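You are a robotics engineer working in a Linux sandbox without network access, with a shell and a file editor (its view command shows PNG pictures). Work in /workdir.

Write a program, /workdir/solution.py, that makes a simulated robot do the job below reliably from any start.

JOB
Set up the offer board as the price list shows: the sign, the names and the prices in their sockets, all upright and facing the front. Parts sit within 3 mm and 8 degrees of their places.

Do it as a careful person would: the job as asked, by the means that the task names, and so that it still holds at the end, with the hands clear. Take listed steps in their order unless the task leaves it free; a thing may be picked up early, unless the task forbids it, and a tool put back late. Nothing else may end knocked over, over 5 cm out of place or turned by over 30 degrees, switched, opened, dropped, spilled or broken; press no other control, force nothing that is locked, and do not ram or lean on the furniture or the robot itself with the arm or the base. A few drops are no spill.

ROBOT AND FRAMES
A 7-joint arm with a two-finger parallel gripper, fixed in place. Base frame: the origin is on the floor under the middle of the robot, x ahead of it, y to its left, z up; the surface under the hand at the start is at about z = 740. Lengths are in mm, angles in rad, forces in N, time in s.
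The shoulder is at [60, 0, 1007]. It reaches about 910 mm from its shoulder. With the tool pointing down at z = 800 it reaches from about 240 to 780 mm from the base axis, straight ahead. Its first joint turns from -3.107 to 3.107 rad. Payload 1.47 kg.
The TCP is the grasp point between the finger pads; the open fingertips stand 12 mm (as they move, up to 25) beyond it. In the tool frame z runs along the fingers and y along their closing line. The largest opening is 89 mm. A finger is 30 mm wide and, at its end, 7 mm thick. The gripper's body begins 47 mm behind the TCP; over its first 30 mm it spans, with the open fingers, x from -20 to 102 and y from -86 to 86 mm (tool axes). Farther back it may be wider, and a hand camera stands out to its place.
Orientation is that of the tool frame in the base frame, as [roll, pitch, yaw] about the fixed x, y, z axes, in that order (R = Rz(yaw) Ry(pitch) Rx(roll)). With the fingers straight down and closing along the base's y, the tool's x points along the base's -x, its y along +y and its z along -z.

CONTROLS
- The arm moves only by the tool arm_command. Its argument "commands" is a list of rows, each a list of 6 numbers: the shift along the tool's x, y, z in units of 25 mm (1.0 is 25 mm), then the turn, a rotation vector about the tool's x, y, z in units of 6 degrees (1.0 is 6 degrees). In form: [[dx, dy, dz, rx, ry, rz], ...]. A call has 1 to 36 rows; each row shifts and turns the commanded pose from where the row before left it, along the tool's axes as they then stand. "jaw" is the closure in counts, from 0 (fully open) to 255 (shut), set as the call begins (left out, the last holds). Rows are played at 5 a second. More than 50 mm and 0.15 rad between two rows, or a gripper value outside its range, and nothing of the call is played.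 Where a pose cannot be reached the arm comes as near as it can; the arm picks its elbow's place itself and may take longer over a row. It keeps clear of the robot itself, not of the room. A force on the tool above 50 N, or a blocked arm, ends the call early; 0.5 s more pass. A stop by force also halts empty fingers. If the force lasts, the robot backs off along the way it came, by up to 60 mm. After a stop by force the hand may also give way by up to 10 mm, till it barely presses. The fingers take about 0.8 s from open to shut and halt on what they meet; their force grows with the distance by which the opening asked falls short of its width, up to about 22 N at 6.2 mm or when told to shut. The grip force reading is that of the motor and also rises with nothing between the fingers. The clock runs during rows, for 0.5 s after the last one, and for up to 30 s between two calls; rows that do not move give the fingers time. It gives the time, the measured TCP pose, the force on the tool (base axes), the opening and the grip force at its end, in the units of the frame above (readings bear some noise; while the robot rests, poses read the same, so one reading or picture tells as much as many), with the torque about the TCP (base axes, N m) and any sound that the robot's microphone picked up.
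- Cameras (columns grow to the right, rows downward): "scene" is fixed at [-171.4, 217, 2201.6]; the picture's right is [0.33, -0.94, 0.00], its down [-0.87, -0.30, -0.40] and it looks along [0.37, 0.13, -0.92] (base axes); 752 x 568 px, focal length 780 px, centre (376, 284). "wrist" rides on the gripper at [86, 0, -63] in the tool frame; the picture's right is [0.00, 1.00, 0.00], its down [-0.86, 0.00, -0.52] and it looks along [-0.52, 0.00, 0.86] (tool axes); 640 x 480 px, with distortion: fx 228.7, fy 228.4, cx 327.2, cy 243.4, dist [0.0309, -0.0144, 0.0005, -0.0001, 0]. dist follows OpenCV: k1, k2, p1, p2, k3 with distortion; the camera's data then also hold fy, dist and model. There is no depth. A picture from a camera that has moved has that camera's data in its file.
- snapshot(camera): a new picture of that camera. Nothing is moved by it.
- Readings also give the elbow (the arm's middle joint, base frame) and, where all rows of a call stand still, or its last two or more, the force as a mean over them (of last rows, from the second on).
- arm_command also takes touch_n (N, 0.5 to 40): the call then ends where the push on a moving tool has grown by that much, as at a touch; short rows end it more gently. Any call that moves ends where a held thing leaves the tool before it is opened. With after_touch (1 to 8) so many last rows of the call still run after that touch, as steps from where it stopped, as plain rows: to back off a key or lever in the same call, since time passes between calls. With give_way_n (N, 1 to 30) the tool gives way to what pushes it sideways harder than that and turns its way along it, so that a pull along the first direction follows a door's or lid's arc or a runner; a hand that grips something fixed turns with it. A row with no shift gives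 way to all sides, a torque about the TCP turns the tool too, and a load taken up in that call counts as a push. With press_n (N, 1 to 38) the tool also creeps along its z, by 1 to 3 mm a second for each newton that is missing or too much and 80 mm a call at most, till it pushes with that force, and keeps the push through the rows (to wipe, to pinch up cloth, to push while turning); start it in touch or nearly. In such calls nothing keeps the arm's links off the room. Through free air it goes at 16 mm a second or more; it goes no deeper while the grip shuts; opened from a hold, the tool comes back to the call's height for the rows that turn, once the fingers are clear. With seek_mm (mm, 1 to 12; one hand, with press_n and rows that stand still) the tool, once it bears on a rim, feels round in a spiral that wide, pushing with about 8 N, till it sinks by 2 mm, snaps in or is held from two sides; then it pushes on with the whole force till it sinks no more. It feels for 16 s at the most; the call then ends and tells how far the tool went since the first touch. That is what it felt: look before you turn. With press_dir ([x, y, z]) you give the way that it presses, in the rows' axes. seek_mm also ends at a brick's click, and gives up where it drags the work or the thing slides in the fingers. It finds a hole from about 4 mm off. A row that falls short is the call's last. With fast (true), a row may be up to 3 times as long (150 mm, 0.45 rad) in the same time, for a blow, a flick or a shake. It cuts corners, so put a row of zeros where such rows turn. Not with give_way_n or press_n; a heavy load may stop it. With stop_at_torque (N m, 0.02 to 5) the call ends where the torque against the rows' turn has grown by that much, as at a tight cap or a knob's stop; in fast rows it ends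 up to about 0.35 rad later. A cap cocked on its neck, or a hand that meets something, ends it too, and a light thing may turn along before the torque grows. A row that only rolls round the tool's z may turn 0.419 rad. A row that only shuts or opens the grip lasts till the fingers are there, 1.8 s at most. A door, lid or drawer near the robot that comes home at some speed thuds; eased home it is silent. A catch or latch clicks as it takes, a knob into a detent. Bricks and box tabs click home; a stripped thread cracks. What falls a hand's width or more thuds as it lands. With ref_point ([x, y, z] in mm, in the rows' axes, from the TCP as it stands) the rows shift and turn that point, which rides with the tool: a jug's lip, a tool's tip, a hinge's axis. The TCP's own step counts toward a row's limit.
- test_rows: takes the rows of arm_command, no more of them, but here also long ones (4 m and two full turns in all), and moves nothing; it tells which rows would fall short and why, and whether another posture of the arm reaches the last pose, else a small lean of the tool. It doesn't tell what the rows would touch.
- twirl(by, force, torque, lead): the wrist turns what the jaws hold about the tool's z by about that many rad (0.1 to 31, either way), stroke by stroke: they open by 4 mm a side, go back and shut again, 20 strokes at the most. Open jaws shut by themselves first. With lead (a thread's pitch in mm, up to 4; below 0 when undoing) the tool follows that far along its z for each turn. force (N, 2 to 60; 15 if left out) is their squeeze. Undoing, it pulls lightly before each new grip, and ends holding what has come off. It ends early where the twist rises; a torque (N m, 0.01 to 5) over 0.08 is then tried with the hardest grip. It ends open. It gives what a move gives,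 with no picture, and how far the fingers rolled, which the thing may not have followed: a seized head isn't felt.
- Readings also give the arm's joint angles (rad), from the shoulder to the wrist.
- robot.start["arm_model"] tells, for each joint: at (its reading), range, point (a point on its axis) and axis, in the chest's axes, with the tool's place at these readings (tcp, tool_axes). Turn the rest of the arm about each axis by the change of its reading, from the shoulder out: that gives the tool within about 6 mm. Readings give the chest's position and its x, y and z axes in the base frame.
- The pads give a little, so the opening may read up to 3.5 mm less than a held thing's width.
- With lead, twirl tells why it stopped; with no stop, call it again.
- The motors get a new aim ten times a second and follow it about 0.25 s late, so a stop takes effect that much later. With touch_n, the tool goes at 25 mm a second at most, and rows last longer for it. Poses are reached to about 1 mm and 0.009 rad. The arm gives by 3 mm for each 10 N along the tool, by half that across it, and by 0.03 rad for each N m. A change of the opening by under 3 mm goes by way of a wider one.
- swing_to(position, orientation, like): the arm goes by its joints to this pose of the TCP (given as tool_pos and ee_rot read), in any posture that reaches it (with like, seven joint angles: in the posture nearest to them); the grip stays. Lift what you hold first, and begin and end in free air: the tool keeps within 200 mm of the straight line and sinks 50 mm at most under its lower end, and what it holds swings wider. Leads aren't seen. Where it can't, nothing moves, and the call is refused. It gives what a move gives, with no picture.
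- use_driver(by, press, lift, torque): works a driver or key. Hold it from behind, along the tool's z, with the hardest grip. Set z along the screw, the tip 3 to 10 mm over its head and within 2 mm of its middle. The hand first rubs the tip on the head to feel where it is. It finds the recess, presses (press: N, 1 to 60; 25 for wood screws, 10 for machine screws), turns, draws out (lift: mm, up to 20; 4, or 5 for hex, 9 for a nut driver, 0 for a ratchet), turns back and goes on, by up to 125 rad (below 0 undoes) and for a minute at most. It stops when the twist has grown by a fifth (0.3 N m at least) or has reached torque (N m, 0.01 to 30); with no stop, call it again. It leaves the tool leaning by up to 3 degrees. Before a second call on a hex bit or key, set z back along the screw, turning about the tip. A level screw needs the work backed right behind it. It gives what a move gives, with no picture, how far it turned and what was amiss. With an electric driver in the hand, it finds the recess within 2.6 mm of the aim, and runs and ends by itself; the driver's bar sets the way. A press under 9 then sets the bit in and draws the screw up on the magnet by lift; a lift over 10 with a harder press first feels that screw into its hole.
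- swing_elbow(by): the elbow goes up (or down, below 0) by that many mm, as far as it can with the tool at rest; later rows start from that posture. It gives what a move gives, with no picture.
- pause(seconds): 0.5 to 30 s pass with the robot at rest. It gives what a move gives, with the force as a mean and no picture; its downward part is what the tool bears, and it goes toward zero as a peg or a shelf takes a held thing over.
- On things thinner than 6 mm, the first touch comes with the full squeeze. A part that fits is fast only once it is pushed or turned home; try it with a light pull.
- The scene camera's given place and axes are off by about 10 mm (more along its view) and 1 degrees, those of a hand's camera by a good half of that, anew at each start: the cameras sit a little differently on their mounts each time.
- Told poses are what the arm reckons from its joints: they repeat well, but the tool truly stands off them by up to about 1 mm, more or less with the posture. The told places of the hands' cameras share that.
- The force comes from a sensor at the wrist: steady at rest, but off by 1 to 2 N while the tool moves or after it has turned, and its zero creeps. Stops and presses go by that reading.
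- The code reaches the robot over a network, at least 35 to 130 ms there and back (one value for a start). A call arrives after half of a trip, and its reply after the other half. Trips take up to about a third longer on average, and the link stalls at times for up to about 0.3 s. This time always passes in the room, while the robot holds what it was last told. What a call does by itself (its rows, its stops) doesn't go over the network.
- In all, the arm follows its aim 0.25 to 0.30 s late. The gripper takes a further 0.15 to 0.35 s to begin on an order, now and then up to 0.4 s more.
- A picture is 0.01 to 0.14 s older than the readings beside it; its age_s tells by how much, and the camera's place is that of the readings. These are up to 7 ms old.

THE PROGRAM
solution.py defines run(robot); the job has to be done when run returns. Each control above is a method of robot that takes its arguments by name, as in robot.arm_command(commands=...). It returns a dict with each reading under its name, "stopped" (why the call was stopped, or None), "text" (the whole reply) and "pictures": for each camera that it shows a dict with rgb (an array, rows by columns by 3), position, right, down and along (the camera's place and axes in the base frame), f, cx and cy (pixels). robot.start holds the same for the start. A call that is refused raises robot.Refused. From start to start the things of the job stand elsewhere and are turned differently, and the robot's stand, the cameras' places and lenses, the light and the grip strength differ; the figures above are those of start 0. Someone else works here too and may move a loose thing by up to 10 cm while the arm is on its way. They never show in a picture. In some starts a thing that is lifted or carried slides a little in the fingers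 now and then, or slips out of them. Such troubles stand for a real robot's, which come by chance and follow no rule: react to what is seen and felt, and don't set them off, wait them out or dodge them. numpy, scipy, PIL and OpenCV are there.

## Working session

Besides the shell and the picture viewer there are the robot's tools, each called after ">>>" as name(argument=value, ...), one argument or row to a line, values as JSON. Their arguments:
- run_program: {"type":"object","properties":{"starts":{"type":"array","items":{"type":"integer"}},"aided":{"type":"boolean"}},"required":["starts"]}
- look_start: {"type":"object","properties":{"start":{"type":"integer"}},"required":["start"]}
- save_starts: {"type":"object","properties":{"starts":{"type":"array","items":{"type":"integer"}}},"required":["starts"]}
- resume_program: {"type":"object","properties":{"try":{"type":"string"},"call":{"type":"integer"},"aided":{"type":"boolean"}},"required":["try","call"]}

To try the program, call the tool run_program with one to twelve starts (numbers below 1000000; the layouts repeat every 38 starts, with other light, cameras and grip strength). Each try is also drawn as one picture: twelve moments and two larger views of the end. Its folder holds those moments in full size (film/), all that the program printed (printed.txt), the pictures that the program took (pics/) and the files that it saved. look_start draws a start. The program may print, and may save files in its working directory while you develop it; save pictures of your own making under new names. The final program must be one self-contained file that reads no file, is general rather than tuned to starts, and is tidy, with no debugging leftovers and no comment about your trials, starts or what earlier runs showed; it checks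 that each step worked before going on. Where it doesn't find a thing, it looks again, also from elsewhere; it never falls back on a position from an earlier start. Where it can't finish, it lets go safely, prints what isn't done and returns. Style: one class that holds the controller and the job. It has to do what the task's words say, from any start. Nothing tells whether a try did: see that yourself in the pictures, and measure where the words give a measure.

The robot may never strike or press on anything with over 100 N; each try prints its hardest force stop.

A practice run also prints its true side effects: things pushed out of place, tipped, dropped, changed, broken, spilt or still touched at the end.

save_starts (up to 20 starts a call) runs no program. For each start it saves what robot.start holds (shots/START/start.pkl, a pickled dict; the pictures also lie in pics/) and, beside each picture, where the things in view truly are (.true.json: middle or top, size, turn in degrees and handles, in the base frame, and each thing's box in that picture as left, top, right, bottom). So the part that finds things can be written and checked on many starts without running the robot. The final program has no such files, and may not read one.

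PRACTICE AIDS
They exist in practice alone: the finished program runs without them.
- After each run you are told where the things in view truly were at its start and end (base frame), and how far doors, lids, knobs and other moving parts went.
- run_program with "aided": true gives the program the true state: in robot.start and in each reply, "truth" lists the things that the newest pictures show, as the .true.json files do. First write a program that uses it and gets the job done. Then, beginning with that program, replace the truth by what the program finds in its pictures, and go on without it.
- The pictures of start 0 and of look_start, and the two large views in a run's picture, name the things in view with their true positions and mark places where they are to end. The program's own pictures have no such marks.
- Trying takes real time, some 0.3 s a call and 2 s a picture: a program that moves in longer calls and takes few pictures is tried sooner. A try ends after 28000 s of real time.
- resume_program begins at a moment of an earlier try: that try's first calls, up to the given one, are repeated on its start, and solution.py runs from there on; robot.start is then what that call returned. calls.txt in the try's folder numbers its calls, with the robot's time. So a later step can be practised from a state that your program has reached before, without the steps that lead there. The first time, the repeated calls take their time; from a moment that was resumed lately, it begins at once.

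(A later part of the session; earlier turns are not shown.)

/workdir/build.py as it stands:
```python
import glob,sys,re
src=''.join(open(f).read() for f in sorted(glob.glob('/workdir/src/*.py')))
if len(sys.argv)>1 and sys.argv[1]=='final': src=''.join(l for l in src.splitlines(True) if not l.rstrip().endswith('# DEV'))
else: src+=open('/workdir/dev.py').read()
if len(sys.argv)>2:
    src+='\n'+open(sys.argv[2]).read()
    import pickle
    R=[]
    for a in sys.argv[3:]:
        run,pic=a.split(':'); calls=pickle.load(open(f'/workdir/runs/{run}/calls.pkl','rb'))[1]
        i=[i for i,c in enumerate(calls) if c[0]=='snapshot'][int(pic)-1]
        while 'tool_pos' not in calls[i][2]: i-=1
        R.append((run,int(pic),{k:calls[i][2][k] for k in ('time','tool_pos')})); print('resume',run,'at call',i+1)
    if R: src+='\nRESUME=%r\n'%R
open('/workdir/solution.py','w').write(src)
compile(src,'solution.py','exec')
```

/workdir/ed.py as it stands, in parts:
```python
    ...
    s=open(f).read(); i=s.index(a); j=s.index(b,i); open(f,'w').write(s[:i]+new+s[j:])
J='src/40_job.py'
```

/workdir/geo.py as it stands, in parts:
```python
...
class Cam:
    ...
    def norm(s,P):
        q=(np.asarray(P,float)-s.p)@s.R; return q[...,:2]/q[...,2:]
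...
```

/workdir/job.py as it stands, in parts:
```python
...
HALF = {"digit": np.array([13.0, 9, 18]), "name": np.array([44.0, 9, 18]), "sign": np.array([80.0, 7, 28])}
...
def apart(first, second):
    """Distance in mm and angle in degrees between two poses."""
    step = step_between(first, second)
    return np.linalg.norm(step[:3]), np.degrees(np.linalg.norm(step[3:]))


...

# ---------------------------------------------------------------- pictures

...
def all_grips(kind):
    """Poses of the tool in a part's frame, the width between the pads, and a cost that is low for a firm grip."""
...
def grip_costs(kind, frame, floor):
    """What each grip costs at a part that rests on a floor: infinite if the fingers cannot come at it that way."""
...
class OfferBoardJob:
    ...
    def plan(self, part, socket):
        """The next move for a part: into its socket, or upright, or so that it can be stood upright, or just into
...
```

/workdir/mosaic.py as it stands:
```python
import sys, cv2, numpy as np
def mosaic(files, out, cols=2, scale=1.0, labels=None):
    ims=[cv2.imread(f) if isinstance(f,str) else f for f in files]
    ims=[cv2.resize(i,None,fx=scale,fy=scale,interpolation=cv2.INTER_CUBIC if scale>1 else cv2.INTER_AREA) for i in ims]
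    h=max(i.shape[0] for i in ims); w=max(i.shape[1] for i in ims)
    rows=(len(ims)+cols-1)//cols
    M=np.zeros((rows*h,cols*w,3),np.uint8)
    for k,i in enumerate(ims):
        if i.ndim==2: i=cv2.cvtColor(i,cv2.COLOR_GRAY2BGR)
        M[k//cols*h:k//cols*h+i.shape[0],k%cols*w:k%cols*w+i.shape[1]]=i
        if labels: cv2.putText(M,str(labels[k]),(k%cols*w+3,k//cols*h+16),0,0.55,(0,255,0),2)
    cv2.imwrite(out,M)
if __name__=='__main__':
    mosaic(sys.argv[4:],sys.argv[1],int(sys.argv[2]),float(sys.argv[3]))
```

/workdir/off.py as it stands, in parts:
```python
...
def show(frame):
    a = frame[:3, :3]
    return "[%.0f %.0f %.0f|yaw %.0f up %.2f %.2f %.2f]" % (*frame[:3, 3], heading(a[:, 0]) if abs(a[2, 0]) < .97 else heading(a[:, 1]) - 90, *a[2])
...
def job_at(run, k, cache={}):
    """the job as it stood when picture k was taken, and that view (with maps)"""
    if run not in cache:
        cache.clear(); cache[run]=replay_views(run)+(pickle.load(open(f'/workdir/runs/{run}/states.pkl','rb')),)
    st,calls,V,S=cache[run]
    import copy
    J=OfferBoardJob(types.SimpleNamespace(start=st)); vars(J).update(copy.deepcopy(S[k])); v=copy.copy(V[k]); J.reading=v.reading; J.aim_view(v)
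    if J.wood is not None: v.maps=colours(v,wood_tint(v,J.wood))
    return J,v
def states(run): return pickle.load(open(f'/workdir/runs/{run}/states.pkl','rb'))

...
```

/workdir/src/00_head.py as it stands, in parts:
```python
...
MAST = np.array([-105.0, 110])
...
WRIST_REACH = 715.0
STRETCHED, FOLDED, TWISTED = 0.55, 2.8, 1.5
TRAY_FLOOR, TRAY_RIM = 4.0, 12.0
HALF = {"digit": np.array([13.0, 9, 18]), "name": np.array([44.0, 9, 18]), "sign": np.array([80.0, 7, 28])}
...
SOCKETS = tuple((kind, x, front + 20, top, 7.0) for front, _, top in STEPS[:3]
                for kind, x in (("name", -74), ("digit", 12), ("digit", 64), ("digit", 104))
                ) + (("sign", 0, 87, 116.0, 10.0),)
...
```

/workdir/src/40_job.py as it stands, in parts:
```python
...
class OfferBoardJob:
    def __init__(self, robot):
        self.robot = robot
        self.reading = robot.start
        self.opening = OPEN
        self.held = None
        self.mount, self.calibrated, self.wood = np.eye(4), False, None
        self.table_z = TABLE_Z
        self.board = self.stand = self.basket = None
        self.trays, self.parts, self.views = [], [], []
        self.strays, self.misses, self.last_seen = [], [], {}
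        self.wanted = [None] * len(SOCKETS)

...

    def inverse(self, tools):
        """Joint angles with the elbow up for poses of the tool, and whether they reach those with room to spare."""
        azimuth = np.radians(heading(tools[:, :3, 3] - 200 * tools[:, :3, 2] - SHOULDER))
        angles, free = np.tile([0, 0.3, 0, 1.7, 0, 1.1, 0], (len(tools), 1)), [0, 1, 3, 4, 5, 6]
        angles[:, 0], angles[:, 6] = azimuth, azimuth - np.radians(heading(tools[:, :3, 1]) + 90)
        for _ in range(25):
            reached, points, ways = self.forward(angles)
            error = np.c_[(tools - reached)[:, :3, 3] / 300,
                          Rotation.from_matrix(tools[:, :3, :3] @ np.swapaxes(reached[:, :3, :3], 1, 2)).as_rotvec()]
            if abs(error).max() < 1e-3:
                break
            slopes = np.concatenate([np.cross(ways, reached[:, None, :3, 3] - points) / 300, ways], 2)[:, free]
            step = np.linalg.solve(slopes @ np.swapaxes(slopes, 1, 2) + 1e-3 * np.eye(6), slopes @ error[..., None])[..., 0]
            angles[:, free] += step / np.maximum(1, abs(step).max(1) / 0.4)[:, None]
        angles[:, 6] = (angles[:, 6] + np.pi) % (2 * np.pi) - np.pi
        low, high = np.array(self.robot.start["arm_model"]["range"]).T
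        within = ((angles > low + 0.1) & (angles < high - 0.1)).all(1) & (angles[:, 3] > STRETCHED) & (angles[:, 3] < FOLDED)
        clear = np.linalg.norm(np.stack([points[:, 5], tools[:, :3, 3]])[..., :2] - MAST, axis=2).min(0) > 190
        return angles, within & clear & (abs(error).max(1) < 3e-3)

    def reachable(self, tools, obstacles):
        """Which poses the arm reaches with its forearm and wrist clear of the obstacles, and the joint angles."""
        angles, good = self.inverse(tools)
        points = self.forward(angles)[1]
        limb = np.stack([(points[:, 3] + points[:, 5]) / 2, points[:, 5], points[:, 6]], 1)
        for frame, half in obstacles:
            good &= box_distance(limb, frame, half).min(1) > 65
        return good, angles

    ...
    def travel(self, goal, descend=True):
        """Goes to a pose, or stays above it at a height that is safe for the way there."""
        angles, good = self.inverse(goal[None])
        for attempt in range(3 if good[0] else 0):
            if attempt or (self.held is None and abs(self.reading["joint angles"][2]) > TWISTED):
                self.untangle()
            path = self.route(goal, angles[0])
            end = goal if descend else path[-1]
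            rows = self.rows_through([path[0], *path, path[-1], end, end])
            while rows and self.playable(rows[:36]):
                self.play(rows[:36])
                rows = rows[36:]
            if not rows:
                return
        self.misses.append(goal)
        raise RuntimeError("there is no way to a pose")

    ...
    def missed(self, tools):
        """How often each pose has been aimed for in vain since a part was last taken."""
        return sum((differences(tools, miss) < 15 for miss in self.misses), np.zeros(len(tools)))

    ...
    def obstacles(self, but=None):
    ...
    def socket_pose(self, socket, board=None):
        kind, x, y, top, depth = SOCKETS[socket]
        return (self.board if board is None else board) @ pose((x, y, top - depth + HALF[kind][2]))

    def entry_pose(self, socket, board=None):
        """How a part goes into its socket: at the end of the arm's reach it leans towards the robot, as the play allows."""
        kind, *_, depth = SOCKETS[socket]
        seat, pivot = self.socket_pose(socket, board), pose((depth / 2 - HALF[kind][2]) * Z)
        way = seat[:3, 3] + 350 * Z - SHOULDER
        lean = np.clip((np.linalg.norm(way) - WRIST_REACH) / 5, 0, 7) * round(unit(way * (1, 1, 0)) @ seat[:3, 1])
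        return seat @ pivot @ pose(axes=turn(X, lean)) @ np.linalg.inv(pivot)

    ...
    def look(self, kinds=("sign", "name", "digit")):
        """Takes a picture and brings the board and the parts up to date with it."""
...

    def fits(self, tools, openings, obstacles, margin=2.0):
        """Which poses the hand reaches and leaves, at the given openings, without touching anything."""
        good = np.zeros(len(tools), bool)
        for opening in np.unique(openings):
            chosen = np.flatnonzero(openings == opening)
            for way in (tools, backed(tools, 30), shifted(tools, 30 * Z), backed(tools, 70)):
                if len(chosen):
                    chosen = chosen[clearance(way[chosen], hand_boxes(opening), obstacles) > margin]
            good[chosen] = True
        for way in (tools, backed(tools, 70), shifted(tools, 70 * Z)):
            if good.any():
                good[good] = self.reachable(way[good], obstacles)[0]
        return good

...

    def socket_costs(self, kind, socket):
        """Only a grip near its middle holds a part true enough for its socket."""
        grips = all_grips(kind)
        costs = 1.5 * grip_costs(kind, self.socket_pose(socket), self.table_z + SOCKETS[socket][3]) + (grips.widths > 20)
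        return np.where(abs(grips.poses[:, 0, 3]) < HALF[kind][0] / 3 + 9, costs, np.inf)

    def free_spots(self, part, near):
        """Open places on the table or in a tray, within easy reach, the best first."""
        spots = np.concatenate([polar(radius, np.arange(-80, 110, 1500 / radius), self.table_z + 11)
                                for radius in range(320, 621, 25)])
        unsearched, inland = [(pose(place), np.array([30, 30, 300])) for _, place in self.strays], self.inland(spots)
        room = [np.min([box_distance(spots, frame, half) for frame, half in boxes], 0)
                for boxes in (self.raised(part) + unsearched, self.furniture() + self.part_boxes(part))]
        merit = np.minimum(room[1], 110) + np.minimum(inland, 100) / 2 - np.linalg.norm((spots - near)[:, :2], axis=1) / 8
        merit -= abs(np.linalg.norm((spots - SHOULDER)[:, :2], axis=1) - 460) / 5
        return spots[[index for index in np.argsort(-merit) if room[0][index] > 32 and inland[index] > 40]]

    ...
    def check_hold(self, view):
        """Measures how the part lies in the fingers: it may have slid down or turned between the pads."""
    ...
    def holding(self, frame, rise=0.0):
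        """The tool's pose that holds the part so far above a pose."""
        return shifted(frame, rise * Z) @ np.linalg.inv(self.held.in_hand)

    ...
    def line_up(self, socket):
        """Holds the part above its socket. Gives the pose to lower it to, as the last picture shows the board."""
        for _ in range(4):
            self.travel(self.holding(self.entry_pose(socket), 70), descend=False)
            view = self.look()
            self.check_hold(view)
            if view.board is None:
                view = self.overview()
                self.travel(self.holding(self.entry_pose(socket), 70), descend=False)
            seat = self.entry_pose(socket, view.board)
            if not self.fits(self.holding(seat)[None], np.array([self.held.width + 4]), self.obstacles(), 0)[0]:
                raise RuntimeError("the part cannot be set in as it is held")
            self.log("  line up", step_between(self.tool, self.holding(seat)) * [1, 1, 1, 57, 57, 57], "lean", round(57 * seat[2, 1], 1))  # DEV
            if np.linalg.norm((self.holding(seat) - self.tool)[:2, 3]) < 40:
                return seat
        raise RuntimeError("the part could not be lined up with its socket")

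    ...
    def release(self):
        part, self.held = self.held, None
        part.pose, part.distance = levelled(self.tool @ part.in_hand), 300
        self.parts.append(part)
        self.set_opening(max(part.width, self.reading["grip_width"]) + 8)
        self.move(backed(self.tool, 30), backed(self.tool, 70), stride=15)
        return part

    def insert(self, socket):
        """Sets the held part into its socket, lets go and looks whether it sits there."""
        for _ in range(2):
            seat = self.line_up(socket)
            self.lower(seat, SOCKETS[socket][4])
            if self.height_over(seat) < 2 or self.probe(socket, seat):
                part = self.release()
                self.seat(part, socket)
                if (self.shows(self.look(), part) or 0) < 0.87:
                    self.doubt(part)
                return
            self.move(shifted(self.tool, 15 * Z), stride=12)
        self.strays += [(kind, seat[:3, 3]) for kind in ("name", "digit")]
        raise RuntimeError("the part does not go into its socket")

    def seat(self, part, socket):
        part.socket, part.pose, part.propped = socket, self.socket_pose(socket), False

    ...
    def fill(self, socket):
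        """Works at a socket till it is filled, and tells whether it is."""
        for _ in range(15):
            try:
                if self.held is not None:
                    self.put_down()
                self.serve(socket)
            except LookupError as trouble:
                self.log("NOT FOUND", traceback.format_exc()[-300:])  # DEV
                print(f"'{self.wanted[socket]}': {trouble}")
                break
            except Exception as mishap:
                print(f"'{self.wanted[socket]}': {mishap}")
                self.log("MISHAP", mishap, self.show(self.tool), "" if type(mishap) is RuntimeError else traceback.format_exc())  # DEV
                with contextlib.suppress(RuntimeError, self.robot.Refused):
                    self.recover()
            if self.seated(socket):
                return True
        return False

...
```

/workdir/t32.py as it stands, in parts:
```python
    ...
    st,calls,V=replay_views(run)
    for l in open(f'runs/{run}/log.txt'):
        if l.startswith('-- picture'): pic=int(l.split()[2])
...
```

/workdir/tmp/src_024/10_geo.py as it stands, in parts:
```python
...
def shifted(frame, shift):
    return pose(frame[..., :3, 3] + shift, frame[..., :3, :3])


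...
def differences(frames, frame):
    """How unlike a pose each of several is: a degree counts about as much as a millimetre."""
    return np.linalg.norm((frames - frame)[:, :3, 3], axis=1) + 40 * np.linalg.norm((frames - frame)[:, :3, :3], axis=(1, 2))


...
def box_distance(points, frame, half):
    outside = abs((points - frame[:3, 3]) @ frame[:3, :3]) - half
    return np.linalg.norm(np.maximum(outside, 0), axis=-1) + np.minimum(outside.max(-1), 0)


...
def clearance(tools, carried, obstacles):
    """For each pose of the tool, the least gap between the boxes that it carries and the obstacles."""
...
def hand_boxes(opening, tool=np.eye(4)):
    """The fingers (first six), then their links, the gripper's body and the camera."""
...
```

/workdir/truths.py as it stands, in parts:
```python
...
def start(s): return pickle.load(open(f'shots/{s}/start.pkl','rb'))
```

```bash
cd /workdir && cp -r src tmp/src_041 && cat > e_.py <<'EOF'
p='src/40_job.py'; s=open(p).read()
def sub(a,b):
    global s
    assert s.count(a)==1,(s.count(a),a); s=s.replace(a,b)
sub("self.strays, self.misses, self.last_seen = [], [], {}","self.strays, self.misses, self.misfits, self.last_seen = [], [], [], {}")
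sub('''    def inverse(self, tools):
        """Joint angles with the elbow up for poses of the tool, and whether they reach those with room to spare."""''',
'''    def inverse(self, tools, slack=0.0):
        """Joint angles with the elbow up for poses of the tool, and whether they reach those with room to spare.
        Some slack gives up a part of that room, so that what was planned may turn out a little differently."""''')
sub('''        low, high = np.array(self.robot.start["arm_model"]["range"]).T
        within = ((angles > low + 0.1) & (angles < high - 0.1)).all(1) & (angles[:, 3] > STRETCHED) & (angles[:, 3] < FOLDED)
        clear = np.linalg.norm(np.stack([points[:, 5], tools[:, :3, 3]])[..., :2] - MAST, axis=2).min(0) > 190
''','''        low, high = (np.array(self.robot.start["arm_model"]["range"]) + (0.1, -0.1)).T
        low[3], high[3] = STRETCHED, FOLDED
        within = ((angles > low - slack) & (angles < high + slack)).all(1)
        clear = np.linalg.norm(np.stack([points[:, 5], tools[:, :3, 3]])[..., :2] - MAST, axis=2).min(0) > 190 - 100 * slack
''')
sub('''    def reachable(self, tools, obstacles):''','''    def reachable(self, tools, obstacles, slack=0.0):''')
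sub('''        angles, good = self.inverse(tools)
        points = self.forward''','''        angles, good = self.inverse(tools, slack)
        points = self.forward''')
sub("good &= box_distance(limb, frame, half).min(1) > 65\n","good &= box_distance(limb, frame, half).min(1) > 65 - 100 * slack\n")
sub("angles, good = self.inverse(goal[None])\n","angles, good = self.inverse(goal[None], SLACK)\n")
sub('''        """How often each pose has been aimed for in vain since a part was last taken."""
        return sum((differences(tools, miss) < 15 for miss in self.misses), np.zeros(len(tools)))''',
'''        """How often each pose has been aimed for in vain: since a part was last taken, or to set one in since one went in."""
        return sum((differences(tools, miss) < 15 for miss in self.misses + self.misfits), np.zeros(len(tools)))''')
sub("def fits(self, tools, openings, obstacles, margin=2.0):","def fits(self, tools, openings, obstacles, margin=2.0, slack=0.0):")
sub("good[good] = self.reachable(way[good], obstacles)[0]\n","good[good] = self.reachable(way[good], obstacles, slack)[0]\n")
sub('''        costs = 1.5 * grip_costs(kind, self.socket_pose(socket), self.table_z + SOCKETS[socket][3]) + (grips.widths > 20)
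''','''        tools = self.entry_pose(socket) @ grips.poses
        costs = 1.5 * grip_costs(kind, self.socket_pose(socket), self.table_z + SOCKETS[socket][3]) + (grips.widths > 20)
        costs += 2 * (self.missed(tools) + self.missed(shifted(tools, 70 * Z)))
''')
sub('''np.array([self.held.width + 4]), self.obstacles(), 0)[0]:
''','''np.array([self.held.width + 4]), self.obstacles(), 0, SLACK)[0]:
                self.misfits.append(self.holding(seat))
''')
sub('''                part = self.release()
                self.seat(part, socket)
''','''                self.misfits.clear()
                part = self.release()
                self.seat(part, socket)
''')
sub('''        self.strays += [(kind, seat[:3, 3]) for kind in ("name", "digit")]
''','''        self.misfits.append(self.holding(seat))
        self.strays += [(kind, seat[:3, 3]) for kind in ("name", "digit")]
''')
open(p,'w').write(s)
p='src/00_head.py'; s=open(p).read()
sub("STRETCHED, FOLDED, TWISTED = 0.55, 2.8, 1.5\n","STRETCHED, FOLDED, TWISTED, SLACK = 0.55, 2.8, 1.5, 0.05\n")
open(p,'w').write(s)
EOF
python e_.py && cat > t66.py <<'EOF'
from off import *
import os,re
# every refusal at line-up in the dev runs, judged anew
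for run in sorted(os.listdir('runs')):
    if run[:3]<'019' or not os.path.exists(f'runs/{run}/states.pkl'): continue
    k=None
    for line in open(f'runs/{run}/log.txt'):
        if line.startswith('-- picture'): k=int(line.split()[2])
        if line.startswith('move '): socket=line.split(' to ')[1].split()[0]
        if line.startswith('  hold'): hold=line.strip()
        if 'MISHAP the part cannot be set in' in line:
            try:
                J,v=job_at(run,k); J.snapshot=lambda: v; s=int(socket)
                v=J.look(); J.check_hold(v)
                t=J.holding(J.entry_pose(s,v.board))[None]; w=np.array([J.held.width+4]); obs=J.obstacles()
                print(run,k,s,hold,'old',J.fits(t,w,obs,0)[0],'new',J.fits(t,w,obs,0,SLACK)[0],'clear',clearance(t,hand_boxes(w[0]),obs)[0].round(1),J.inverse(t)[0][0][[3,4,5,6]])
            except Exception as e: print(run,k,'exc',repr(e)[:80])
EOF
python t66.py; sed -n 1,60p src/10_geo.py | grep -n "def differences" -A8; cat t57.py | head -40
```

```text
026_start141 17 0 hold 0.91 [1.  0.  0.7] 0.4 old False new True clear 9.0 [ 1.88 -0.01  0.75  2.96]
041_start2159 12 0 hold 0.99 [-0.2 -0.1  1.4] 0.5 old False new True clear 8.9 [ 2.74 -0.73  0.01  0.74]
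041_start2159 29 3 hold 0.88 [-0.8  0.5  0.2] 0.4 old False new True clear 7.2 [ 2.2  -0.17  0.18 -2.89]
041_start2159 32 3 hold 0.87 [ 0.3  0.6 -0.9] 0.4 old False new False clear 8.2 [ 2.25  0.83 -0.15  2.52]
041_start840868 39 3 hold 0.8 [ 0.6  0.5 -0.6] 0.4 old False new True clear 7.3 [ 2.4   0.    0.55 -2.96]
041_start840868 42 3 hold 0.8 [-0.4  0.3 -0.8] 0.0 old False new True clear 7.2 [ 2.4   0.    0.55 -2.96]
041_start840868 45 3 hold 0.76 [-1.1  0.3 -0.8] 0.0 old False new True clear 7.3 [ 2.4   0.01  0.55 -2.96]
041_start840868 48 3 hold 0.71 [-0.9  0.2 -1. ] 0.1 old False new True clear 7.0 [ 2.4   0.    0.56 -2.96]
041_start840868 51 3 hold 0.78 [-0.7  0.3 -0.5] 0.1 old False new True clear 7.4 [ 2.4   0.01  0.56 -2.96]
041_start840868 54 3 hold UNSEEN old False new True clear 7.9 [ 2.4   0.    0.56 -2.96]
041_start840868 57 3 hold 0.81 [-1.4  0.4  1.2] 0.2 old False new True clear 9.2 [ 2.41  0.    0.55 -2.96]
041_start840868 60 3 hold 0.82 [-1.2  0.2 -1. ] 0.0 old False new True clear 7.1 [ 2.4   0.    0.55 -2.96]
041_start840868 63 3 hold 0.73 [-0.2  0.4 -0.9] 0.1 old False new True clear 7.1 [ 2.4   0.    0.55 -2.96]
041_start840868 66 3 hold 0.68 [-0.7  0.4 -1.9] 0.6 old False new True clear 6.1 [ 2.41  0.    0.54 -2.96]
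49:def differences(frames, frame):
50-    """How unlike a pose each of several is: a degree counts about as much as a millimetre."""
51-    return np.linalg.norm((frames - frame)[:, :3, 3], axis=1) + 40 * np.linalg.norm((frames - frame)[:, :3, :3], axis=(1, 2))
52-
53-
54-def heading(vector):
55-    return np.degrees(np.arctan2(vector[..., 1], vector[..., 0]))
56-
57-
from t54 import *
W=worlds()
def desc(J,p,s):
    o=''
    for k in range(5):
        m=J.plan(p,s)
        if m is None: return o+'FAIL'
        d=np.degrees(Rotation.from_matrix(m.tool[:3,:3]@(p.pose@m.grip)[:3,:3].T).as_rotvec())
        t=lambda t: round(np.degrees(np.arctan2(t[2,0],-t[2,2])))
        o+=f'({t(m.tool)},{t(m.target@m.grip)} w{m.width:.0f}/{m.opening:.0f} x{m.grip[0,3]:.0f}'+(f' turn{d[2]:.0f}' if abs(d[2])>1 else '')+(f' roll{np.hypot(*d[:2]):.0f}' if np.hypot(*d[:2])>1 else '')+(f' lean{57*m.target[2,1]:.1f}' if m.socket is not None and abs(m.target[2,1])>.005 else '')+')'
        p.pose=m.target
        if m.socket is not None: return o
    return o+'LOOP'
for L in map(int,sys.argv[1:]) if sys.argv[1:] else sorted(W):
    J=make(W[L]); out=[]; t0=time.time()
    for s,w in enumerate(WANT):
        c=[p for p in J.parts if p.label==w and p.socket is None]
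        if not c: out.append(w+':none'); continue
        p=c[0]; o=desc(J,p,s); J.seat(p,s)
        if any(k in o for k in ('turn','roll','lean','FAIL','LOOP')): out.append(w[:3]+':'+o)
    if out: print(L,round(time.time()-t0),' '.join(out),flush=True)
```

```bash
cd /workdir && cat > t67.py <<'EOF'
from off import *
for run,k,s in (('041_start2159',31,3),('041_start840868',41,3)):
    J,v=job_at(run,k); J.misfits=[]; J.snapshot=lambda: v; J.look()
    p=min((p for p in J.parts if p.label=='0' and p.socket is None),key=lambda p:apart(p.pose,J.tool)[0])
    for n in range(5):
        m=J.plan(p,s); t=m.target@m.grip; print(run,m.socket,show(t),m.width,J.inverse(t[None])[0][0]); J.misfits.append(t)
EOF
python t67.py; time python t57.py 7 19 33 4 27 18 2>&1 | cut -c1-220; python build.py
```

```text
041_start2159 3 [625 18 795|yaw 176 up -0.50 0.00 -0.87] 18.0 [-0.1   0.44  0.    2.19 -1.09 -0.02 -2.08]
041_start2159 3 [625 18 795|yaw 176 up -0.50 0.00 -0.87] 18.0 [-0.1   0.44  0.    2.19 -1.09 -0.02 -2.08]
041_start2159 3 [625 18 795|yaw 176 up -0.50 0.00 -0.87] 18.0 [-0.1   0.44  0.    2.19 -1.09 -0.02 -2.08]
041_start2159 3 [625 18 795|yaw 176 up -0.50 0.00 -0.87] 18.0 [-0.1   0.44  0.    2.19 -1.09 -0.02 -2.08]
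041_start2159 3 [625 18 795|yaw 176 up -0.50 0.00 -0.87] 18.0 [-0.1   0.44  0.    2.19 -1.09 -0.02 -2.08]
041_start840868 3 [480 88 789|yaw -179 up -0.00 0.00 -1.00] 18.0 [ 0.21  0.19  0.    2.4   0.    0.56 -2.95]
041_start840868 3 [476 88 793|yaw -179 up -0.17 0.00 -0.98] 18.0 [ 0.21  0.1   0.    2.56 -0.11  0.3  -2.85]
041_start840868 3 [467 88 797|yaw -179 up -0.00 0.00 -1.00] 18.0 [ 0.21  0.13  0.    2.44  0.    0.57 -2.94]
041_start840868 3 [491 88 789|yaw -179 up -0.17 0.00 -0.98] 18.0 [ 0.2   0.15  0.    2.51 -0.11  0.31 -2.86]
041_start840868 3 [481 88 792|yaw -179 up -0.34 0.00 -0.94] 18.0 [ 0.12  0.11  0.    2.64 -0.66  0.06 -2.39]
19 15 SUG:(-40,-40 w18/59 x47 turn-28)(-10,-10 w18/36 x3)
33 6 OYS:(0,0 w18/44 x16 roll12)(0,0 w18/36 x-0)
27 8 3:(20,20 w26/53 x0 roll12)(0,0 w18/36 x0)
real	0m40.697s
user	0m39.721s
sys	0m1.168s
```

```bash
cd /workdir && cat > e_.py <<'EOF'
p='src/40_job.py'; s=open(p).read()
def sub(a,b):
    global s
    assert s.count(a)==1,(s.count(a),a); s=s.replace(a,b)
a=s.index('    def socket_costs('); b=s.index('    def free_spots(')
s=s[:a]+'''    def socket_costs(self, kind, socket):
        """Only a grip near its middle holds a part true enough for its socket. One that has failed twice is given up."""
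        grips = all_grips(kind)
        tools = self.entry_pose(socket) @ grips.poses
        failures = self.missed(tools) + self.missed(shifted(tools, 70 * Z))
        costs = 1.5 * grip_costs(kind, self.socket_pose(socket), self.table_z + SOCKETS[socket][3]) + (grips.widths > 20)
        return np.where((abs(grips.poses[:, 0, 3]) < HALF[kind][0] / 3 + 9) & (failures < 2), costs + 2 * failures, np.inf)

'''+s[b:]
sub('''                self.misfits.clear()
                part = self.release()''','''                part = self.release()''')
sub('''        """Works at a socket till it is filled, and tells whether it is."""
''','''        """Works at a socket till it is filled, and tells whether it is."""
        self.misfits = []
''')
sub("How often each pose has been aimed for in vain: since a part was last taken, or to set one in since one went in.","How often each pose has been aimed for in vain, since a part was last taken or at the socket being filled.")
open(p,'w').write(s)
EOF
python e_.py; python t67.py; python build.py
```

```text
041_start2159 3 [625 18 795|yaw 176 up -0.50 0.00 -0.87] 18.0 [-0.1   0.44  0.    2.19 -1.09 -0.02 -2.08]
041_start2159 3 [625 18 795|yaw 176 up -0.50 0.00 -0.87] 18.0 [-0.1   0.44  0.    2.19 -1.09 -0.02 -2.08]
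041_start2159 None [464 -114 777|yaw 74 up -0.00 0.00 -1.00] 26.0 [-0.27  0.2   0.    2.43  0.    0.51 -1.57]
041_start2159 None [464 -114 777|yaw 74 up -0.00 0.00 -1.00] 26.0 [-0.27  0.2   0.    2.43  0.    0.51 -1.57]
041_start2159 None [464 -114 777|yaw 74 up -0.00 0.00 -1.00] 26.0 [-0.27  0.2   0.    2.43  0.    0.51 -1.57]
041_start840868 3 [480 88 789|yaw -179 up -0.00 0.00 -1.00] 18.0 [ 0.21  0.19  0.    2.4   0.    0.56 -2.95]
041_start840868 3 [476 88 793|yaw -179 up -0.17 0.00 -0.98] 18.0 [ 0.21  0.1   0.    2.56 -0.11  0.3  -2.85]
041_start840868 3 [467 88 797|yaw -179 up -0.00 0.00 -1.00] 18.0 [ 0.21  0.13  0.    2.44  0.    0.57 -2.94]
041_start840868 3 [491 88 789|yaw -179 up -0.17 0.00 -0.98] 18.0 [ 0.2   0.15  0.    2.51 -0.11  0.31 -2.86]
041_start840868 3 [481 88 792|yaw -179 up -0.34 0.00 -0.94] 18.0 [ 0.12  0.11  0.    2.64 -0.66  0.06 -2.39]
```

>>> run_program(
  starts=[840868,2159,697926,766487,2198,2069,2081,171,185,683119],
  aided=true,
)

```text
start 840868: the program ran to its end; ended at 647 s after 359 calls; force stops 0; side effects: none; picture: runs/042_start840868/film.png
truly, at the start (base frame, mm): offer board middle [585.0, 8.0, 798.0], turned -179.0 degrees; offer sign middle [541.0, 324.0, 772.0], turned -88.0 degrees; soy sauce name block middle [462.0, 262.0, 762.0], turned 11.0 degrees; number seven block middle [401.0, 73.0, 758.0], turned -10.0 degrees; number nine block middle [272.0, -359.0, 758.0], turned -92.0 degrees; number five block middle [367.0, -178.0, 762.0], turned 137.0 degrees; oyster sauce name block middle [328.0, 288.0, 762.0], turned -84.0 degrees; number five block middle [300.0, -75.0, 758.0], turned -112.0 degrees; number eight block middle [644.0, -194.0, 758.0], turned 90.0 degrees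; number zero block middle [377.0, -69.0, 758.0], turned -74.0 degrees; sugar name block middle [506.0, 373.0, 762.0], turned -92.0 degrees; number three block middle [269.0, -249.0, 758.0], turned 108.0 degrees; number six block middle [405.0, 120.0, 758.0], turned 70.0 degrees; number zero block middle [444.0, -344.0, 762.0], turned 159.0 degrees; number two block middle [355.0, -225.0, 762.0], turned -110.0 degrees; number one block middle [420.0, -285.0, 762.0], turned -90.0 degrees
truly, at the end (base frame, mm): offer board middle [585.0, 8.0, 798.0], turned -179.0 degrees; offer sign middle [586.0, -78.0, 874.0], turned -179.0 degrees; soy sauce name block middle [659.0, -25.0, 831.0], turned -179.0 degrees; number seven block middle [573.0, -27.0, 831.0], turned -179.0 degrees; number nine block middle [521.0, -28.0, 831.0], turned -179.0 degrees; number five block middle [572.0, 31.0, 799.0], turned -179.0 degrees; oyster sauce name block middle [658.0, 33.0, 799.0], turned -179.0 degrees; number five block middle [482.0, -28.0, 831.0], turned -179.0 degrees; number eight block middle [521.0, 30.0, 799.0], turned -179.0 degrees; number zero block middle [478.0, 87.0, 767.0], turned -179.0 degrees; sugar name block middle [658.0, 91.0, 767.0], turned -179.0 degrees; number three block middle [571.0, 89.0, 767.0], turned -179.0 degrees; number six block middle [519.0, 89.0, 767.0], turned -179.0 degrees; number zero block middle [480.0, 29.0, 799.0], turned -179.0 degrees; name tray middle [433.0, 321.0, 746.0], turned -88.0 degrees; vinegar name block middle [379.0, 349.0, 762.0], turned -94.0 degrees
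The offer board is set up.
cpu 41 s, robot 647 s, 71 pictures

start 2159: the program ran to its end; ended at 576 s after 330 calls; force stops 0; side effects: none; picture: runs/042_start2159/film.png
truly, at the start (base frame, mm): offer board middle [527.0, 105.0, 798.0], turned -4.0 degrees; offer sign middle [537.0, 388.0, 772.0], turned -89.0 degrees; soy sauce name block middle [319.0, 337.0, 762.0], turned -81.0 degrees; number seven block middle [343.0, 43.0, 758.0], turned 100.0 degrees; number nine block middle [557.0, -171.0, 758.0], turned -118.0 degrees; number five block middle [256.0, -249.0, 758.0], turned 177.0 degrees; oyster sauce name block middle [609.0, 276.0, 758.0], turned 114.0 degrees; number five block middle [309.0, -390.0, 758.0], turned -137.0 degrees; number eight block middle [260.0, -172.0, 758.0], turned 115.0 degrees; number zero block middle [256.0, -118.0, 758.0], turned 1.0 degrees; sugar name block middle [290.0, 176.0, 758.0], turned -60.0 degrees; number three block middle [690.0, -180.0, 758.0], turned 48.0 degrees; number six block middle [346.0, -457.0, 758.0], turned -172.0 degrees; number zero block middle [354.0, -2.0, 758.0], turned 180.0 degrees; name tray middle [429.0, 387.0, 746.0], turned -89.0 degrees; vinegar name block middle [376.0, 416.0, 762.0], turned -95.0 degrees
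truly, at the end (base frame, mm): offer board middle [527.0, 105.0, 798.0], turned -4.0 degrees; offer sign middle [533.0, 192.0, 874.0], turned -4.0 degrees; soy sauce name block middle [456.0, 145.0, 831.0], turned -4.0 degrees; number seven block middle [542.0, 139.0, 831.0], turned -4.0 degrees; number nine block middle [594.0, 136.0, 831.0], turned -4.0 degrees; number five block middle [538.0, 81.0, 799.0], turned -4.0 degrees; oyster sauce name block middle [452.0, 87.0, 799.0], turned -4.0 degrees; number five block middle [633.0, 133.0, 831.0], turned -4.0 degrees; number eight block middle [590.0, 78.0, 799.0], turned -4.0 degrees; number zero block middle [629.0, 75.0, 799.0], turned -4.0 degrees; sugar name block middle [448.0, 29.0, 767.0], turned -4.0 degrees; number three block middle [534.0, 23.0, 767.0], turned -4.0 degrees; number six block middle [585.0, 20.0, 767.0], turned -4.0 degrees; number zero block middle [625.0, 17.0, 767.0], turned -4.0 degrees; number two block middle [363.0, -142.0, 762.0], turned -122.0 degrees; number tray middle [420.0, -185.0, 746.0], turned -102.0 degrees
The offer board is set up.
cpu 34 s, robot 576 s, 63 pictures

start 697926: the program ran to its end; ended at 620 s after 338 calls; force stops 0; side effects: none; picture: runs/042_start697926/film.png
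truly, at the start (base frame, mm): offer board middle [399.0, 574.0, 798.0], turned -134.0 degrees; offer sign middle [193.0, 787.0, 772.0], turned -45.0 degrees; soy sauce name block middle [120.0, 747.0, 762.0], turned 156.0 degrees; number seven block middle [358.0, 222.0, 758.0], turned 143.0 degrees; number nine block middle [480.0, 118.0, 758.0], turned -144.0 degrees; number five block middle [482.0, 384.0, 762.0], turned -6.0 degrees; oyster sauce name block middle [13.0, 661.0, 762.0], turned 144.0 degrees; number five block middle [524.0, 344.0, 762.0], turned 22.0 degrees; number eight block middle [698.0, 242.0, 758.0], turned 124.0 degrees; number zero block middle [269.0, 323.0, 758.0], turned -156.0 degrees; sugar name block middle [202.0, 508.0, 758.0], turned 134.0 degrees; number three block middle [344.0, 372.0, 758.0], turned 155.0 degrees; number six block middle [529.0, 485.0, 758.0], turned -27.0 degrees; number zero block middle [554.0, 296.0, 762.0], turned 137.0 degrees; number two block middle [445.0, 269.0, 762.0], turned -65.0 degrees; number one block middle [534.0, 272.0, 762.0], turned -45.0 degrees
truly, at the end (base frame, mm): offer board middle [399.0, 574.0, 798.0], turned -134.0 degrees; offer sign middle [463.0, 514.0, 874.0], turned -134.0 degrees; soy sauce name block middle [475.0, 603.0, 831.0], turned -134.0 degrees; number seven block middle [416.0, 541.0, 831.0], turned -134.0 degrees; number nine block middle [380.0, 503.0, 831.0], turned -133.0 degrees; number five block middle [374.0, 581.0, 799.0], turned -134.0 degrees; oyster sauce name block middle [434.0, 644.0, 799.0], turned -134.0 degrees; number five block middle [353.0, 474.0, 831.0], turned -133.0 degrees; number eight block middle [338.0, 544.0, 799.0],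 turned -134.0 degrees; number zero block middle [269.0, 554.0, 767.0], turned -134.0 degrees; sugar name block middle [392.0, 684.0, 767.0], turned -134.0 degrees; number three block middle [333.0, 621.0, 767.0], turned -134.0 degrees; number six block middle [297.0, 584.0, 767.0], turned -133.0 degrees; number zero block middle [310.0, 515.0, 799.0], turned -134.0 degrees; name tray middle [117.0, 711.0, 746.0], turned -45.0 degrees; vinegar name block middle [58.0, 694.0, 762.0], turned -51.0 degrees
The offer board is set up.
cpu 33 s, robot 620 s, 64 pictures

start 766487: the program ran to its end; ended at 723 s after 398 calls; force stops 0; side effects: none; picture: runs/042_start766487/film.png
truly, at the start (base frame, mm): offer board middle [472.0, 481.0, 798.0], turned 51.0 degrees; offer sign middle [264.0, 716.0, 772.0], turned -45.0 degrees; soy sauce name block middle [243.0, 393.0, 758.0], turned -156.0 degrees; number seven block middle [528.0, 249.0, 762.0], turned 22.0 degrees; number nine block middle [606.0, 11.0, 758.0], turned -11.0 degrees; number five block middle [255.0, 335.0, 758.0], turned -133.0 degrees; oyster sauce name block middle [147.0, 427.0, 758.0], turned -19.0 degrees; number five block middle [314.0, 333.0, 758.0], turned -114.0 degrees; number eight block middle [577.0, 304.0, 762.0], turned 1.0 degrees; number zero block middle [670.0, 35.0, 758.0], turned 69.0 degrees; sugar name block middle [376.0, 692.0, 758.0], turned -72.0 degrees; number three block middle [721.0, 432.0, 758.0], turned 56.0 degrees; number six block middle [390.0, 221.0, 758.0], turned 135.0 degrees; number zero block middle [492.0, 273.0, 762.0], turned 54.0 degrees; number two block middle [523.0, 193.0, 762.0], turned -65.0 degrees
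truly, at the end (base frame, mm): offer board middle [472.0, 481.0, 798.0], turned 51.0 degrees; offer sign middle [404.0, 535.0, 874.0], turned 51.0 degrees; soy sauce name block middle [398.0, 445.0, 831.0], turned 51.0 degrees; number seven block middle [452.0, 512.0, 831.0], turned 51.0 degrees; number nine block middle [484.0, 553.0, 831.0], turned 52.0 degrees; number five block middle [509.0, 584.0, 831.0], turned 51.0 degrees; oyster sauce name block middle [443.0, 409.0, 799.0], turned 51.0 degrees; number five block middle [497.0, 476.0, 799.0], turned 51.0 degrees; number eight block middle [529.0, 517.0, 799.0], turned 52.0 degrees; number zero block middle [555.0, 548.0, 799.0], turned 51.0 degrees; sugar name block middle [489.0, 374.0, 767.0], turned 51.0 degrees; number three block middle [542.0, 440.0, 767.0], turned 51.0 degrees; number six block middle [574.0, 481.0, 767.0], turned 51.0 degrees; number zero block middle [600.0, 512.0, 767.0], turned 51.0 degrees; number two block middle [523.0, 193.0, 762.0], turned -65.0 degrees; number tray middle [590.0, 217.0, 746.0], turned -45.0 degrees
The offer board is set up.
cpu 52 s, robot 723 s, 77 pictures

start 2198: the program ran to its end; ended at 568 s after 311 calls; force stops 0; side effects: none; picture: runs/042_start2198/film.png
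truly, at the start (base frame, mm): offer board middle [613.0, 150.0, 798.0], turned 169.0 degrees; offer sign middle [542.0, 407.0, 772.0], turned -90.0 degrees; soy sauce name block middle [348.0, 364.0, 762.0], turned 176.0 degrees; number seven block middle [351.0, 218.0, 758.0], turned -30.0 degrees; number nine block middle [638.0, -118.0, 758.0], turned 31.0 degrees; number five block middle [492.0, -417.0, 758.0], turned -12.0 degrees; oyster sauce name block middle [300.0, 186.0, 758.0], turned -95.0 degrees; number five block middle [705.0, -7.0, 758.0], turned 58.0 degrees; number eight block middle [321.0, 66.0, 758.0], turned 89.0 degrees; number zero block middle [468.0, -48.0, 762.0], turned 37.0 degrees; sugar name block middle [620.0, 366.0, 758.0], turned 77.0 degrees; number three block middle [419.0, 58.0, 758.0], turned -71.0 degrees; number six block middle [338.0, 12.0, 758.0], turned -23.0 degrees; number zero block middle [497.0, -172.0, 762.0], turned -106.0 degrees; name tray middle [434.0, 407.0, 746.0], turned -90.0 degrees; vinegar name block middle [381.0, 437.0, 762.0], turned -96.0 degrees
truly, at the end (base frame, mm): offer board middle [613.0, 150.0, 798.0], turned 169.0 degrees; offer sign middle [596.0, 64.0, 874.0], turned 169.0 degrees; soy sauce name block middle [679.0, 102.0, 831.0], turned 169.0 degrees; number seven block middle [595.0, 118.0, 831.0], turned 169.0 degrees; number nine block middle [543.0, 129.0, 831.0], turned 169.0 degrees; number five block middle [504.0, 136.0, 831.0], turned 169.0 degrees; oyster sauce name block middle [689.0, 158.0, 799.0], turned 169.0 degrees; number five block middle [606.0, 175.0, 799.0], turned 169.0 degrees; number eight block middle [555.0, 185.0, 799.0], turned 169.0 degrees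; number zero block middle [528.0, 250.0, 767.0], turned 169.0 degrees; sugar name block middle [701.0, 215.0, 767.0], turned 169.0 degrees; number three block middle [617.0, 232.0, 767.0], turned 169.0 degrees; number six block middle [567.0, 242.0, 767.0], turned 169.0 degrees; number zero block middle [516.0, 193.0, 799.0], turned 169.0 degrees; name tray middle [434.0, 407.0, 746.0], turned -90.0 degrees; price list middle [766.0, 502.0, 873.0], turned -91.0 degrees
The offer board is set up.
cpu 30 s, robot 568 s, 58 pictures

start 2069: the program ran to its end; ended at 536 s after 297 calls; force stops 0; side effects: none; picture: runs/042_start2069/film.png
truly, at the start (base frame, mm): offer board middle [369.0, 402.0, 798.0], turned 47.0 degrees; offer sign middle [171.0, 617.0, 772.0], turned -47.0 degrees; soy sauce name block middle [232.0, 690.0, 758.0], turned -50.0 degrees; number seven block middle [419.0, 26.0, 758.0], turned 153.0 degrees; number nine block middle [570.0, 109.0, 762.0], turned -176.0 degrees; number five block middle [605.0, -22.0, 758.0], turned -67.0 degrees; oyster sauce name block middle [228.0, 251.0, 758.0], turned -97.0 degrees; number five block middle [292.0, 225.0, 758.0], turned 41.0 degrees; number eight block middle [490.0, 275.0, 762.0], turned 10.0 degrees; number zero block middle [634.0, 424.0, 758.0], turned 125.0 degrees; sugar name block middle [463.0, 615.0, 758.0], turned 134.0 degrees; number three block middle [379.0, 228.0, 758.0], turned -140.0 degrees; number six block middle [520.0, 347.0, 758.0], turned 96.0 degrees; number zero block middle [701.0, 18.0, 758.0], turned -27.0 degrees; number two block middle [445.0, 127.0, 762.0], turned -65.0 degrees; number tray middle [513.0, 152.0, 746.0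], turned -45.0 degrees
truly, at the end (base frame, mm): offer board middle [369.0, 402.0, 798.0], turned 47.0 degrees; offer sign middle [305.0, 461.0, 874.0], turned 47.0 degrees; soy sauce name block middle [293.0, 371.0, 831.0], turned 47.0 degrees; number seven block middle [351.0, 434.0, 831.0], turned 47.0 degrees; number nine block middle [387.0, 472.0, 831.0], turned 47.0 degrees; number five block middle [414.0, 501.0, 831.0], turned 47.0 degrees; oyster sauce name block middle [335.0, 332.0, 799.0], turned 47.0 degrees; number five block middle [394.0, 395.0, 799.0], turned 47.0 degrees; number eight block middle [430.0, 433.0, 799.0], turned 47.0 degrees; number zero block middle [500.0, 422.0, 767.0], turned 47.0 degrees; sugar name block middle [378.0, 292.0, 767.0], turned 47.0 degrees; number three block middle [436.0, 355.0, 767.0], turned 47.0 degrees; number six block middle [471.0, 393.0, 767.0], turned 46.0 degrees; number zero block middle [457.0, 461.0, 799.0], turned 47.0 degrees; number two block middle [445.0, 127.0, 762.0], turned -65.0 degrees; number one block middle [534.0, 131.0, 762.0], turned -45.0 degrees
The offer board is set up.
cpu 33 s, robot 536 s, 58 pictures

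start 2081: the program ran to its end; ended at 546 s after 315 calls; force stops 0; side effects: none; picture: runs/042_start2081/film.png
truly, at the start (base frame, mm): offer board middle [525.0, 90.0, 798.0], turned -90.0 degrees; offer sign middle [563.0, 358.0, 772.0], turned -83.0 degrees; soy sauce name block middle [465.0, 318.0, 762.0], turned 4.0 degrees; number seven block middle [514.0, -432.0, 758.0], turned -103.0 degrees; number nine block middle [300.0, -268.0, 758.0], turned -150.0 degrees; number five block middle [522.0, -96.0, 762.0], turned -23.0 degrees; oyster sauce name block middle [298.0, 317.0, 758.0], turned 104.0 degrees; number five block middle [342.0, -220.0, 758.0], turned 91.0 degrees; number eight block middle [699.0, 30.0, 758.0], turned 175.0 degrees; number zero block middle [340.0, -17.0, 758.0], turned -33.0 degrees; sugar name block middle [512.0, 535.0, 758.0], turned -31.0 degrees; number three block middle [626.0, -157.0, 758.0], turned -129.0 degrees; number six block middle [357.0, -273.0, 758.0], turned -1.0 degrees; number zero block middle [462.0, -291.0, 762.0], turned -92.0 degrees; number one block middle [481.0, -227.0, 762.0], turned -89.0 degrees; number four block middle [546.0, -287.0, 762.0], turned -83.0 degrees
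truly, at the end (base frame, mm): offer board middle [525.0, 90.0, 798.0], turned -90.0 degrees; offer sign middle [612.0, 90.0, 874.0], turned -90.0 degrees; soy sauce name block middle [560.0, 164.0, 831.0], turned -90.0 degrees; number seven block middle [560.0, 78.0, 831.0], turned -90.0 degrees; number nine block middle [560.0, 26.0, 831.0], turned -90.0 degrees; number five block middle [502.0, 78.0, 799.0], turned -90.0 degrees; oyster sauce name block middle [503.0, 164.0, 799.0], turned -90.0 degrees; number five block middle [560.0, -14.0, 831.0], turned -90.0 degrees; number eight block middle [501.0, 26.0, 799.0], turned -90.0 degrees; number zero block middle [443.0, -13.0, 767.0], turned -90.0 degrees; sugar name block middle [444.0, 165.0, 767.0], turned -90.0 degrees; number three block middle [444.0, 79.0, 767.0], turned -90.0 degrees; number six block middle [444.0, 27.0, 767.0], turned -90.0 degrees; number zero block middle [502.0, -14.0, 799.0], turned -90.0 degrees; number two block middle [415.0, -168.0, 762.0], turned -109.0 degrees; number tray middle [480.0, -197.0, 746.0], turned -89.0 degrees
The offer board is set up.
cpu 30 s, robot 546 s, 64 pictures

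start 171: the program ran to its end; ended at 736 s after 391 calls; force stops 0; side effects: none; picture: runs/042_start171/film.png
truly, at the start (base frame, mm): offer board middle [471.0, 515.0, 798.0], turned -141.0 degrees; offer sign middle [264.0, 716.0, 772.0], turned -45.0 degrees; soy sauce name block middle [86.0, 495.0, 758.0], turned 150.0 degrees; number seven block middle [680.0, 15.0, 758.0], turned 159.0 degrees; number nine block middle [414.0, 327.0, 758.0], turned 148.0 degrees; number five block middle [426.0, 149.0, 758.0], turned -25.0 degrees; oyster sauce name block middle [100.0, 740.0, 749.0], turned 45.0 degrees; number five block middle [629.0, 296.0, 762.0], turned 89.0 degrees; number eight block middle [391.0, 269.0, 758.0], turned -176.0 degrees; number zero block middle [354.0, 299.0, 758.0], turned -100.0 degrees; sugar name block middle [293.0, 790.0, 758.0], turned -32.0 degrees; number three block middle [742.0, 25.0, 758.0], turned 0.0 degrees; number six block middle [542.0, 46.0, 758.0], turned 9.0 degrees; number zero block middle [658.0, 149.0, 762.0], turned 108.0 degrees; number two block middle [516.0, 198.0, 762.0], turned -65.0 degrees; vinegar name block middle [129.0, 624.0, 762.0], turned -51.0 degrees
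truly, at the end (base frame, mm): offer board middle [471.0, 515.0, 798.0], turned -141.0 degrees; offer sign middle [526.0, 447.0, 874.0], turned -140.0 degrees; soy sauce name block middle [550.0, 535.0, 831.0], turned -141.0 degrees; number seven block middle [483.0, 480.0, 831.0], turned -140.0 degrees; number nine block middle [443.0, 447.0, 831.0], turned -140.0 degrees; number five block middle [413.0, 422.0, 831.0], turned -140.0 degrees; oyster sauce name block middle [513.0, 579.0, 799.0], turned -140.0 degrees; number five block middle [447.0, 525.0, 799.0], turned -140.0 degrees; number eight block middle [407.0, 493.0, 799.0], turned -140.0 degrees; number zero block middle [339.0, 511.0, 767.0], turned -141.0 degrees; sugar name block middle [477.0, 624.0, 767.0], turned -141.0 degrees; number three block middle [410.0, 569.0, 767.0], turned -141.0 degrees; number six block middle [370.0, 536.0, 767.0], turned -140.0 degrees; number zero block middle [376.0, 466.0, 799.0], turned -141.0 degrees; name tray middle [187.0, 640.0, 746.0], turned -45.0 degrees; vinegar name block middle [129.0, 624.0, 762.0], turned -51.0 degrees
The offer board is set up.
cpu 59 s, robot 736 s, 70 pictures

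start 185: the program ran to its end; ended at 598 s after 332 calls; force stops 0; side effects: none; picture: runs/042_start185/film.png
truly, at the start (base frame, mm): offer board middle [345.0, 469.0, 798.0], turned -47.0 degrees; offer sign middle [193.0, 716.0, 772.0], turned -45.0 degrees; soy sauce name block middle [139.0, 428.0, 758.0], turned 177.0 degrees; number seven block middle [581.0, 276.0, 762.0], turned -19.0 degrees; number nine block middle [489.0, 343.0, 762.0], turned -98.0 degrees; number five block middle [609.0, 40.0, 758.0], turned 41.0 degrees; oyster sauce name block middle [299.0, 733.0, 758.0], turned -40.0 degrees; number five block middle [564.0, 21.0, 758.0], turned 22.0 degrees; number eight block middle [294.0, 264.0, 758.0], turned 55.0 degrees; number zero block middle [355.0, 174.0, 758.0], turned -88.0 degrees; sugar name block middle [133.0, 699.0, 762.0], turned -48.0 degrees; number three block middle [494.0, 606.0, 758.0], turned 128.0 degrees; number six block middle [243.0, 334.0, 758.0], turned 67.0 degrees; number zero block middle [663.0, 105.0, 758.0], turned -169.0 degrees; number two block middle [445.0, 198.0, 762.0], turned -65.0 degrees; number one block middle [534.0, 202.0, 762.0], turned -45.0 degrees
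truly, at the end (base frame, mm): offer board middle [345.0, 469.0, 798.0], turned -47.0 degrees; offer sign middle [409.0, 529.0, 874.0], turned -47.0 degrees; soy sauce name block middle [321.0, 548.0, 831.0], turned -47.0 degrees; number seven block middle [379.0, 484.0, 831.0], turned -47.0 degrees; number nine block middle [414.0, 446.0, 831.0], turned -47.0 degrees; number five block middle [441.0, 416.0, 831.0], turned -47.0 degrees; oyster sauce name block middle [278.0, 508.0, 799.0], turned -47.0 degrees; number five block middle [336.0, 445.0, 799.0], turned -47.0 degrees; number eight block middle [372.0, 406.0, 799.0], turned -47.0 degrees; number zero block middle [356.0, 338.0, 767.0], turned -47.0 degrees; sugar name block middle [236.0, 469.0, 767.0], turned -48.0 degrees; number three block middle [294.0, 406.0, 767.0], turned -47.0 degrees; number six block middle [329.0, 368.0, 767.0], turned -47.0 degrees; number zero block middle [399.0, 377.0, 799.0], turned -47.0 degrees; number two block middle [445.0, 198.0, 762.0], turned -65.0 degrees; vinegar name block middle [58.0, 624.0, 762.0], turned -51.0 degrees
The offer board is set up.
cpu 41 s, robot 598 s, 64 pictures

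start 683119: the program ran to its end; ended at 658 s after 348 calls; force stops 0; side effects: none; picture: runs/042_start683119/film.png
truly, at the start (base frame, mm): offer board middle [527.0, 105.0, 798.0], turned -4.0 degrees; offer sign middle [537.0, 388.0, 772.0], turned -89.0 degrees; soy sauce name block middle [320.0, 337.0, 762.0], turned -81.0 degrees; number seven block middle [343.0, 43.0, 758.0], turned 100.0 degrees; number nine block middle [557.0, -171.0, 758.0], turned -118.0 degrees; number five block middle [256.0, -249.0, 758.0], turned 177.0 degrees; oyster sauce name block middle [610.0, 276.0, 758.0], turned 114.0 degrees; number five block middle [309.0, -390.0, 758.0], turned -137.0 degrees; number eight block middle [260.0, -173.0, 758.0], turned 115.0 degrees; number zero block middle [256.0, -118.0, 758.0], turned 1.0 degrees; sugar name block middle [290.0, 176.0, 758.0], turned -60.0 degrees; number three block middle [690.0, -181.0, 758.0], turned 47.0 degrees; number six block middle [346.0, -457.0, 758.0], turned -172.0 degrees; number zero block middle [354.0, -2.0, 758.0], turned 180.0 degrees; number one block middle [414.0, -214.0, 762.0], turned -102.0 degrees; number four block middle [465.0, -287.0, 762.0], turned -96.0 degrees
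truly, at the end (base frame, mm): offer board middle [527.0, 105.0, 798.0], turned -4.0 degrees; offer sign middle [533.0, 191.0, 874.0], turned -4.0 degrees; soy sauce name block middle [455.0, 144.0, 831.0], turned -4.0 degrees; number seven block middle [542.0, 139.0, 831.0], turned -4.0 degrees; number nine block middle [593.0, 135.0, 831.0], turned -4.0 degrees; number five block middle [537.0, 80.0, 799.0], turned -4.0 degrees; oyster sauce name block middle [452.0, 87.0, 799.0], turned -4.0 degrees; number five block middle [633.0, 132.0, 831.0], turned -4.0 degrees; number eight block middle [589.0, 77.0, 799.0], turned -4.0 degrees; number zero block middle [629.0, 74.0, 799.0], turned -4.0 degrees; sugar name block middle [447.0, 28.0, 767.0], turned -4.0 degrees; number three block middle [533.0, 23.0, 767.0], turned -4.0 degrees; number six block middle [585.0, 19.0, 767.0], turned -4.0 degrees; number zero block middle [626.0, 16.0, 767.0], turned -4.0 degrees; number two block middle [363.0, -142.0, 762.0], turned -122.0 degrees; number tray middle [420.0, -185.0, 746.0], turned -102.0 degrees
'3': the part slipped out of the fingers
'0': the part cannot be set in as it is held
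The offer board is set up.
cpu 37 s, robot 658 s, 66 pictures
```

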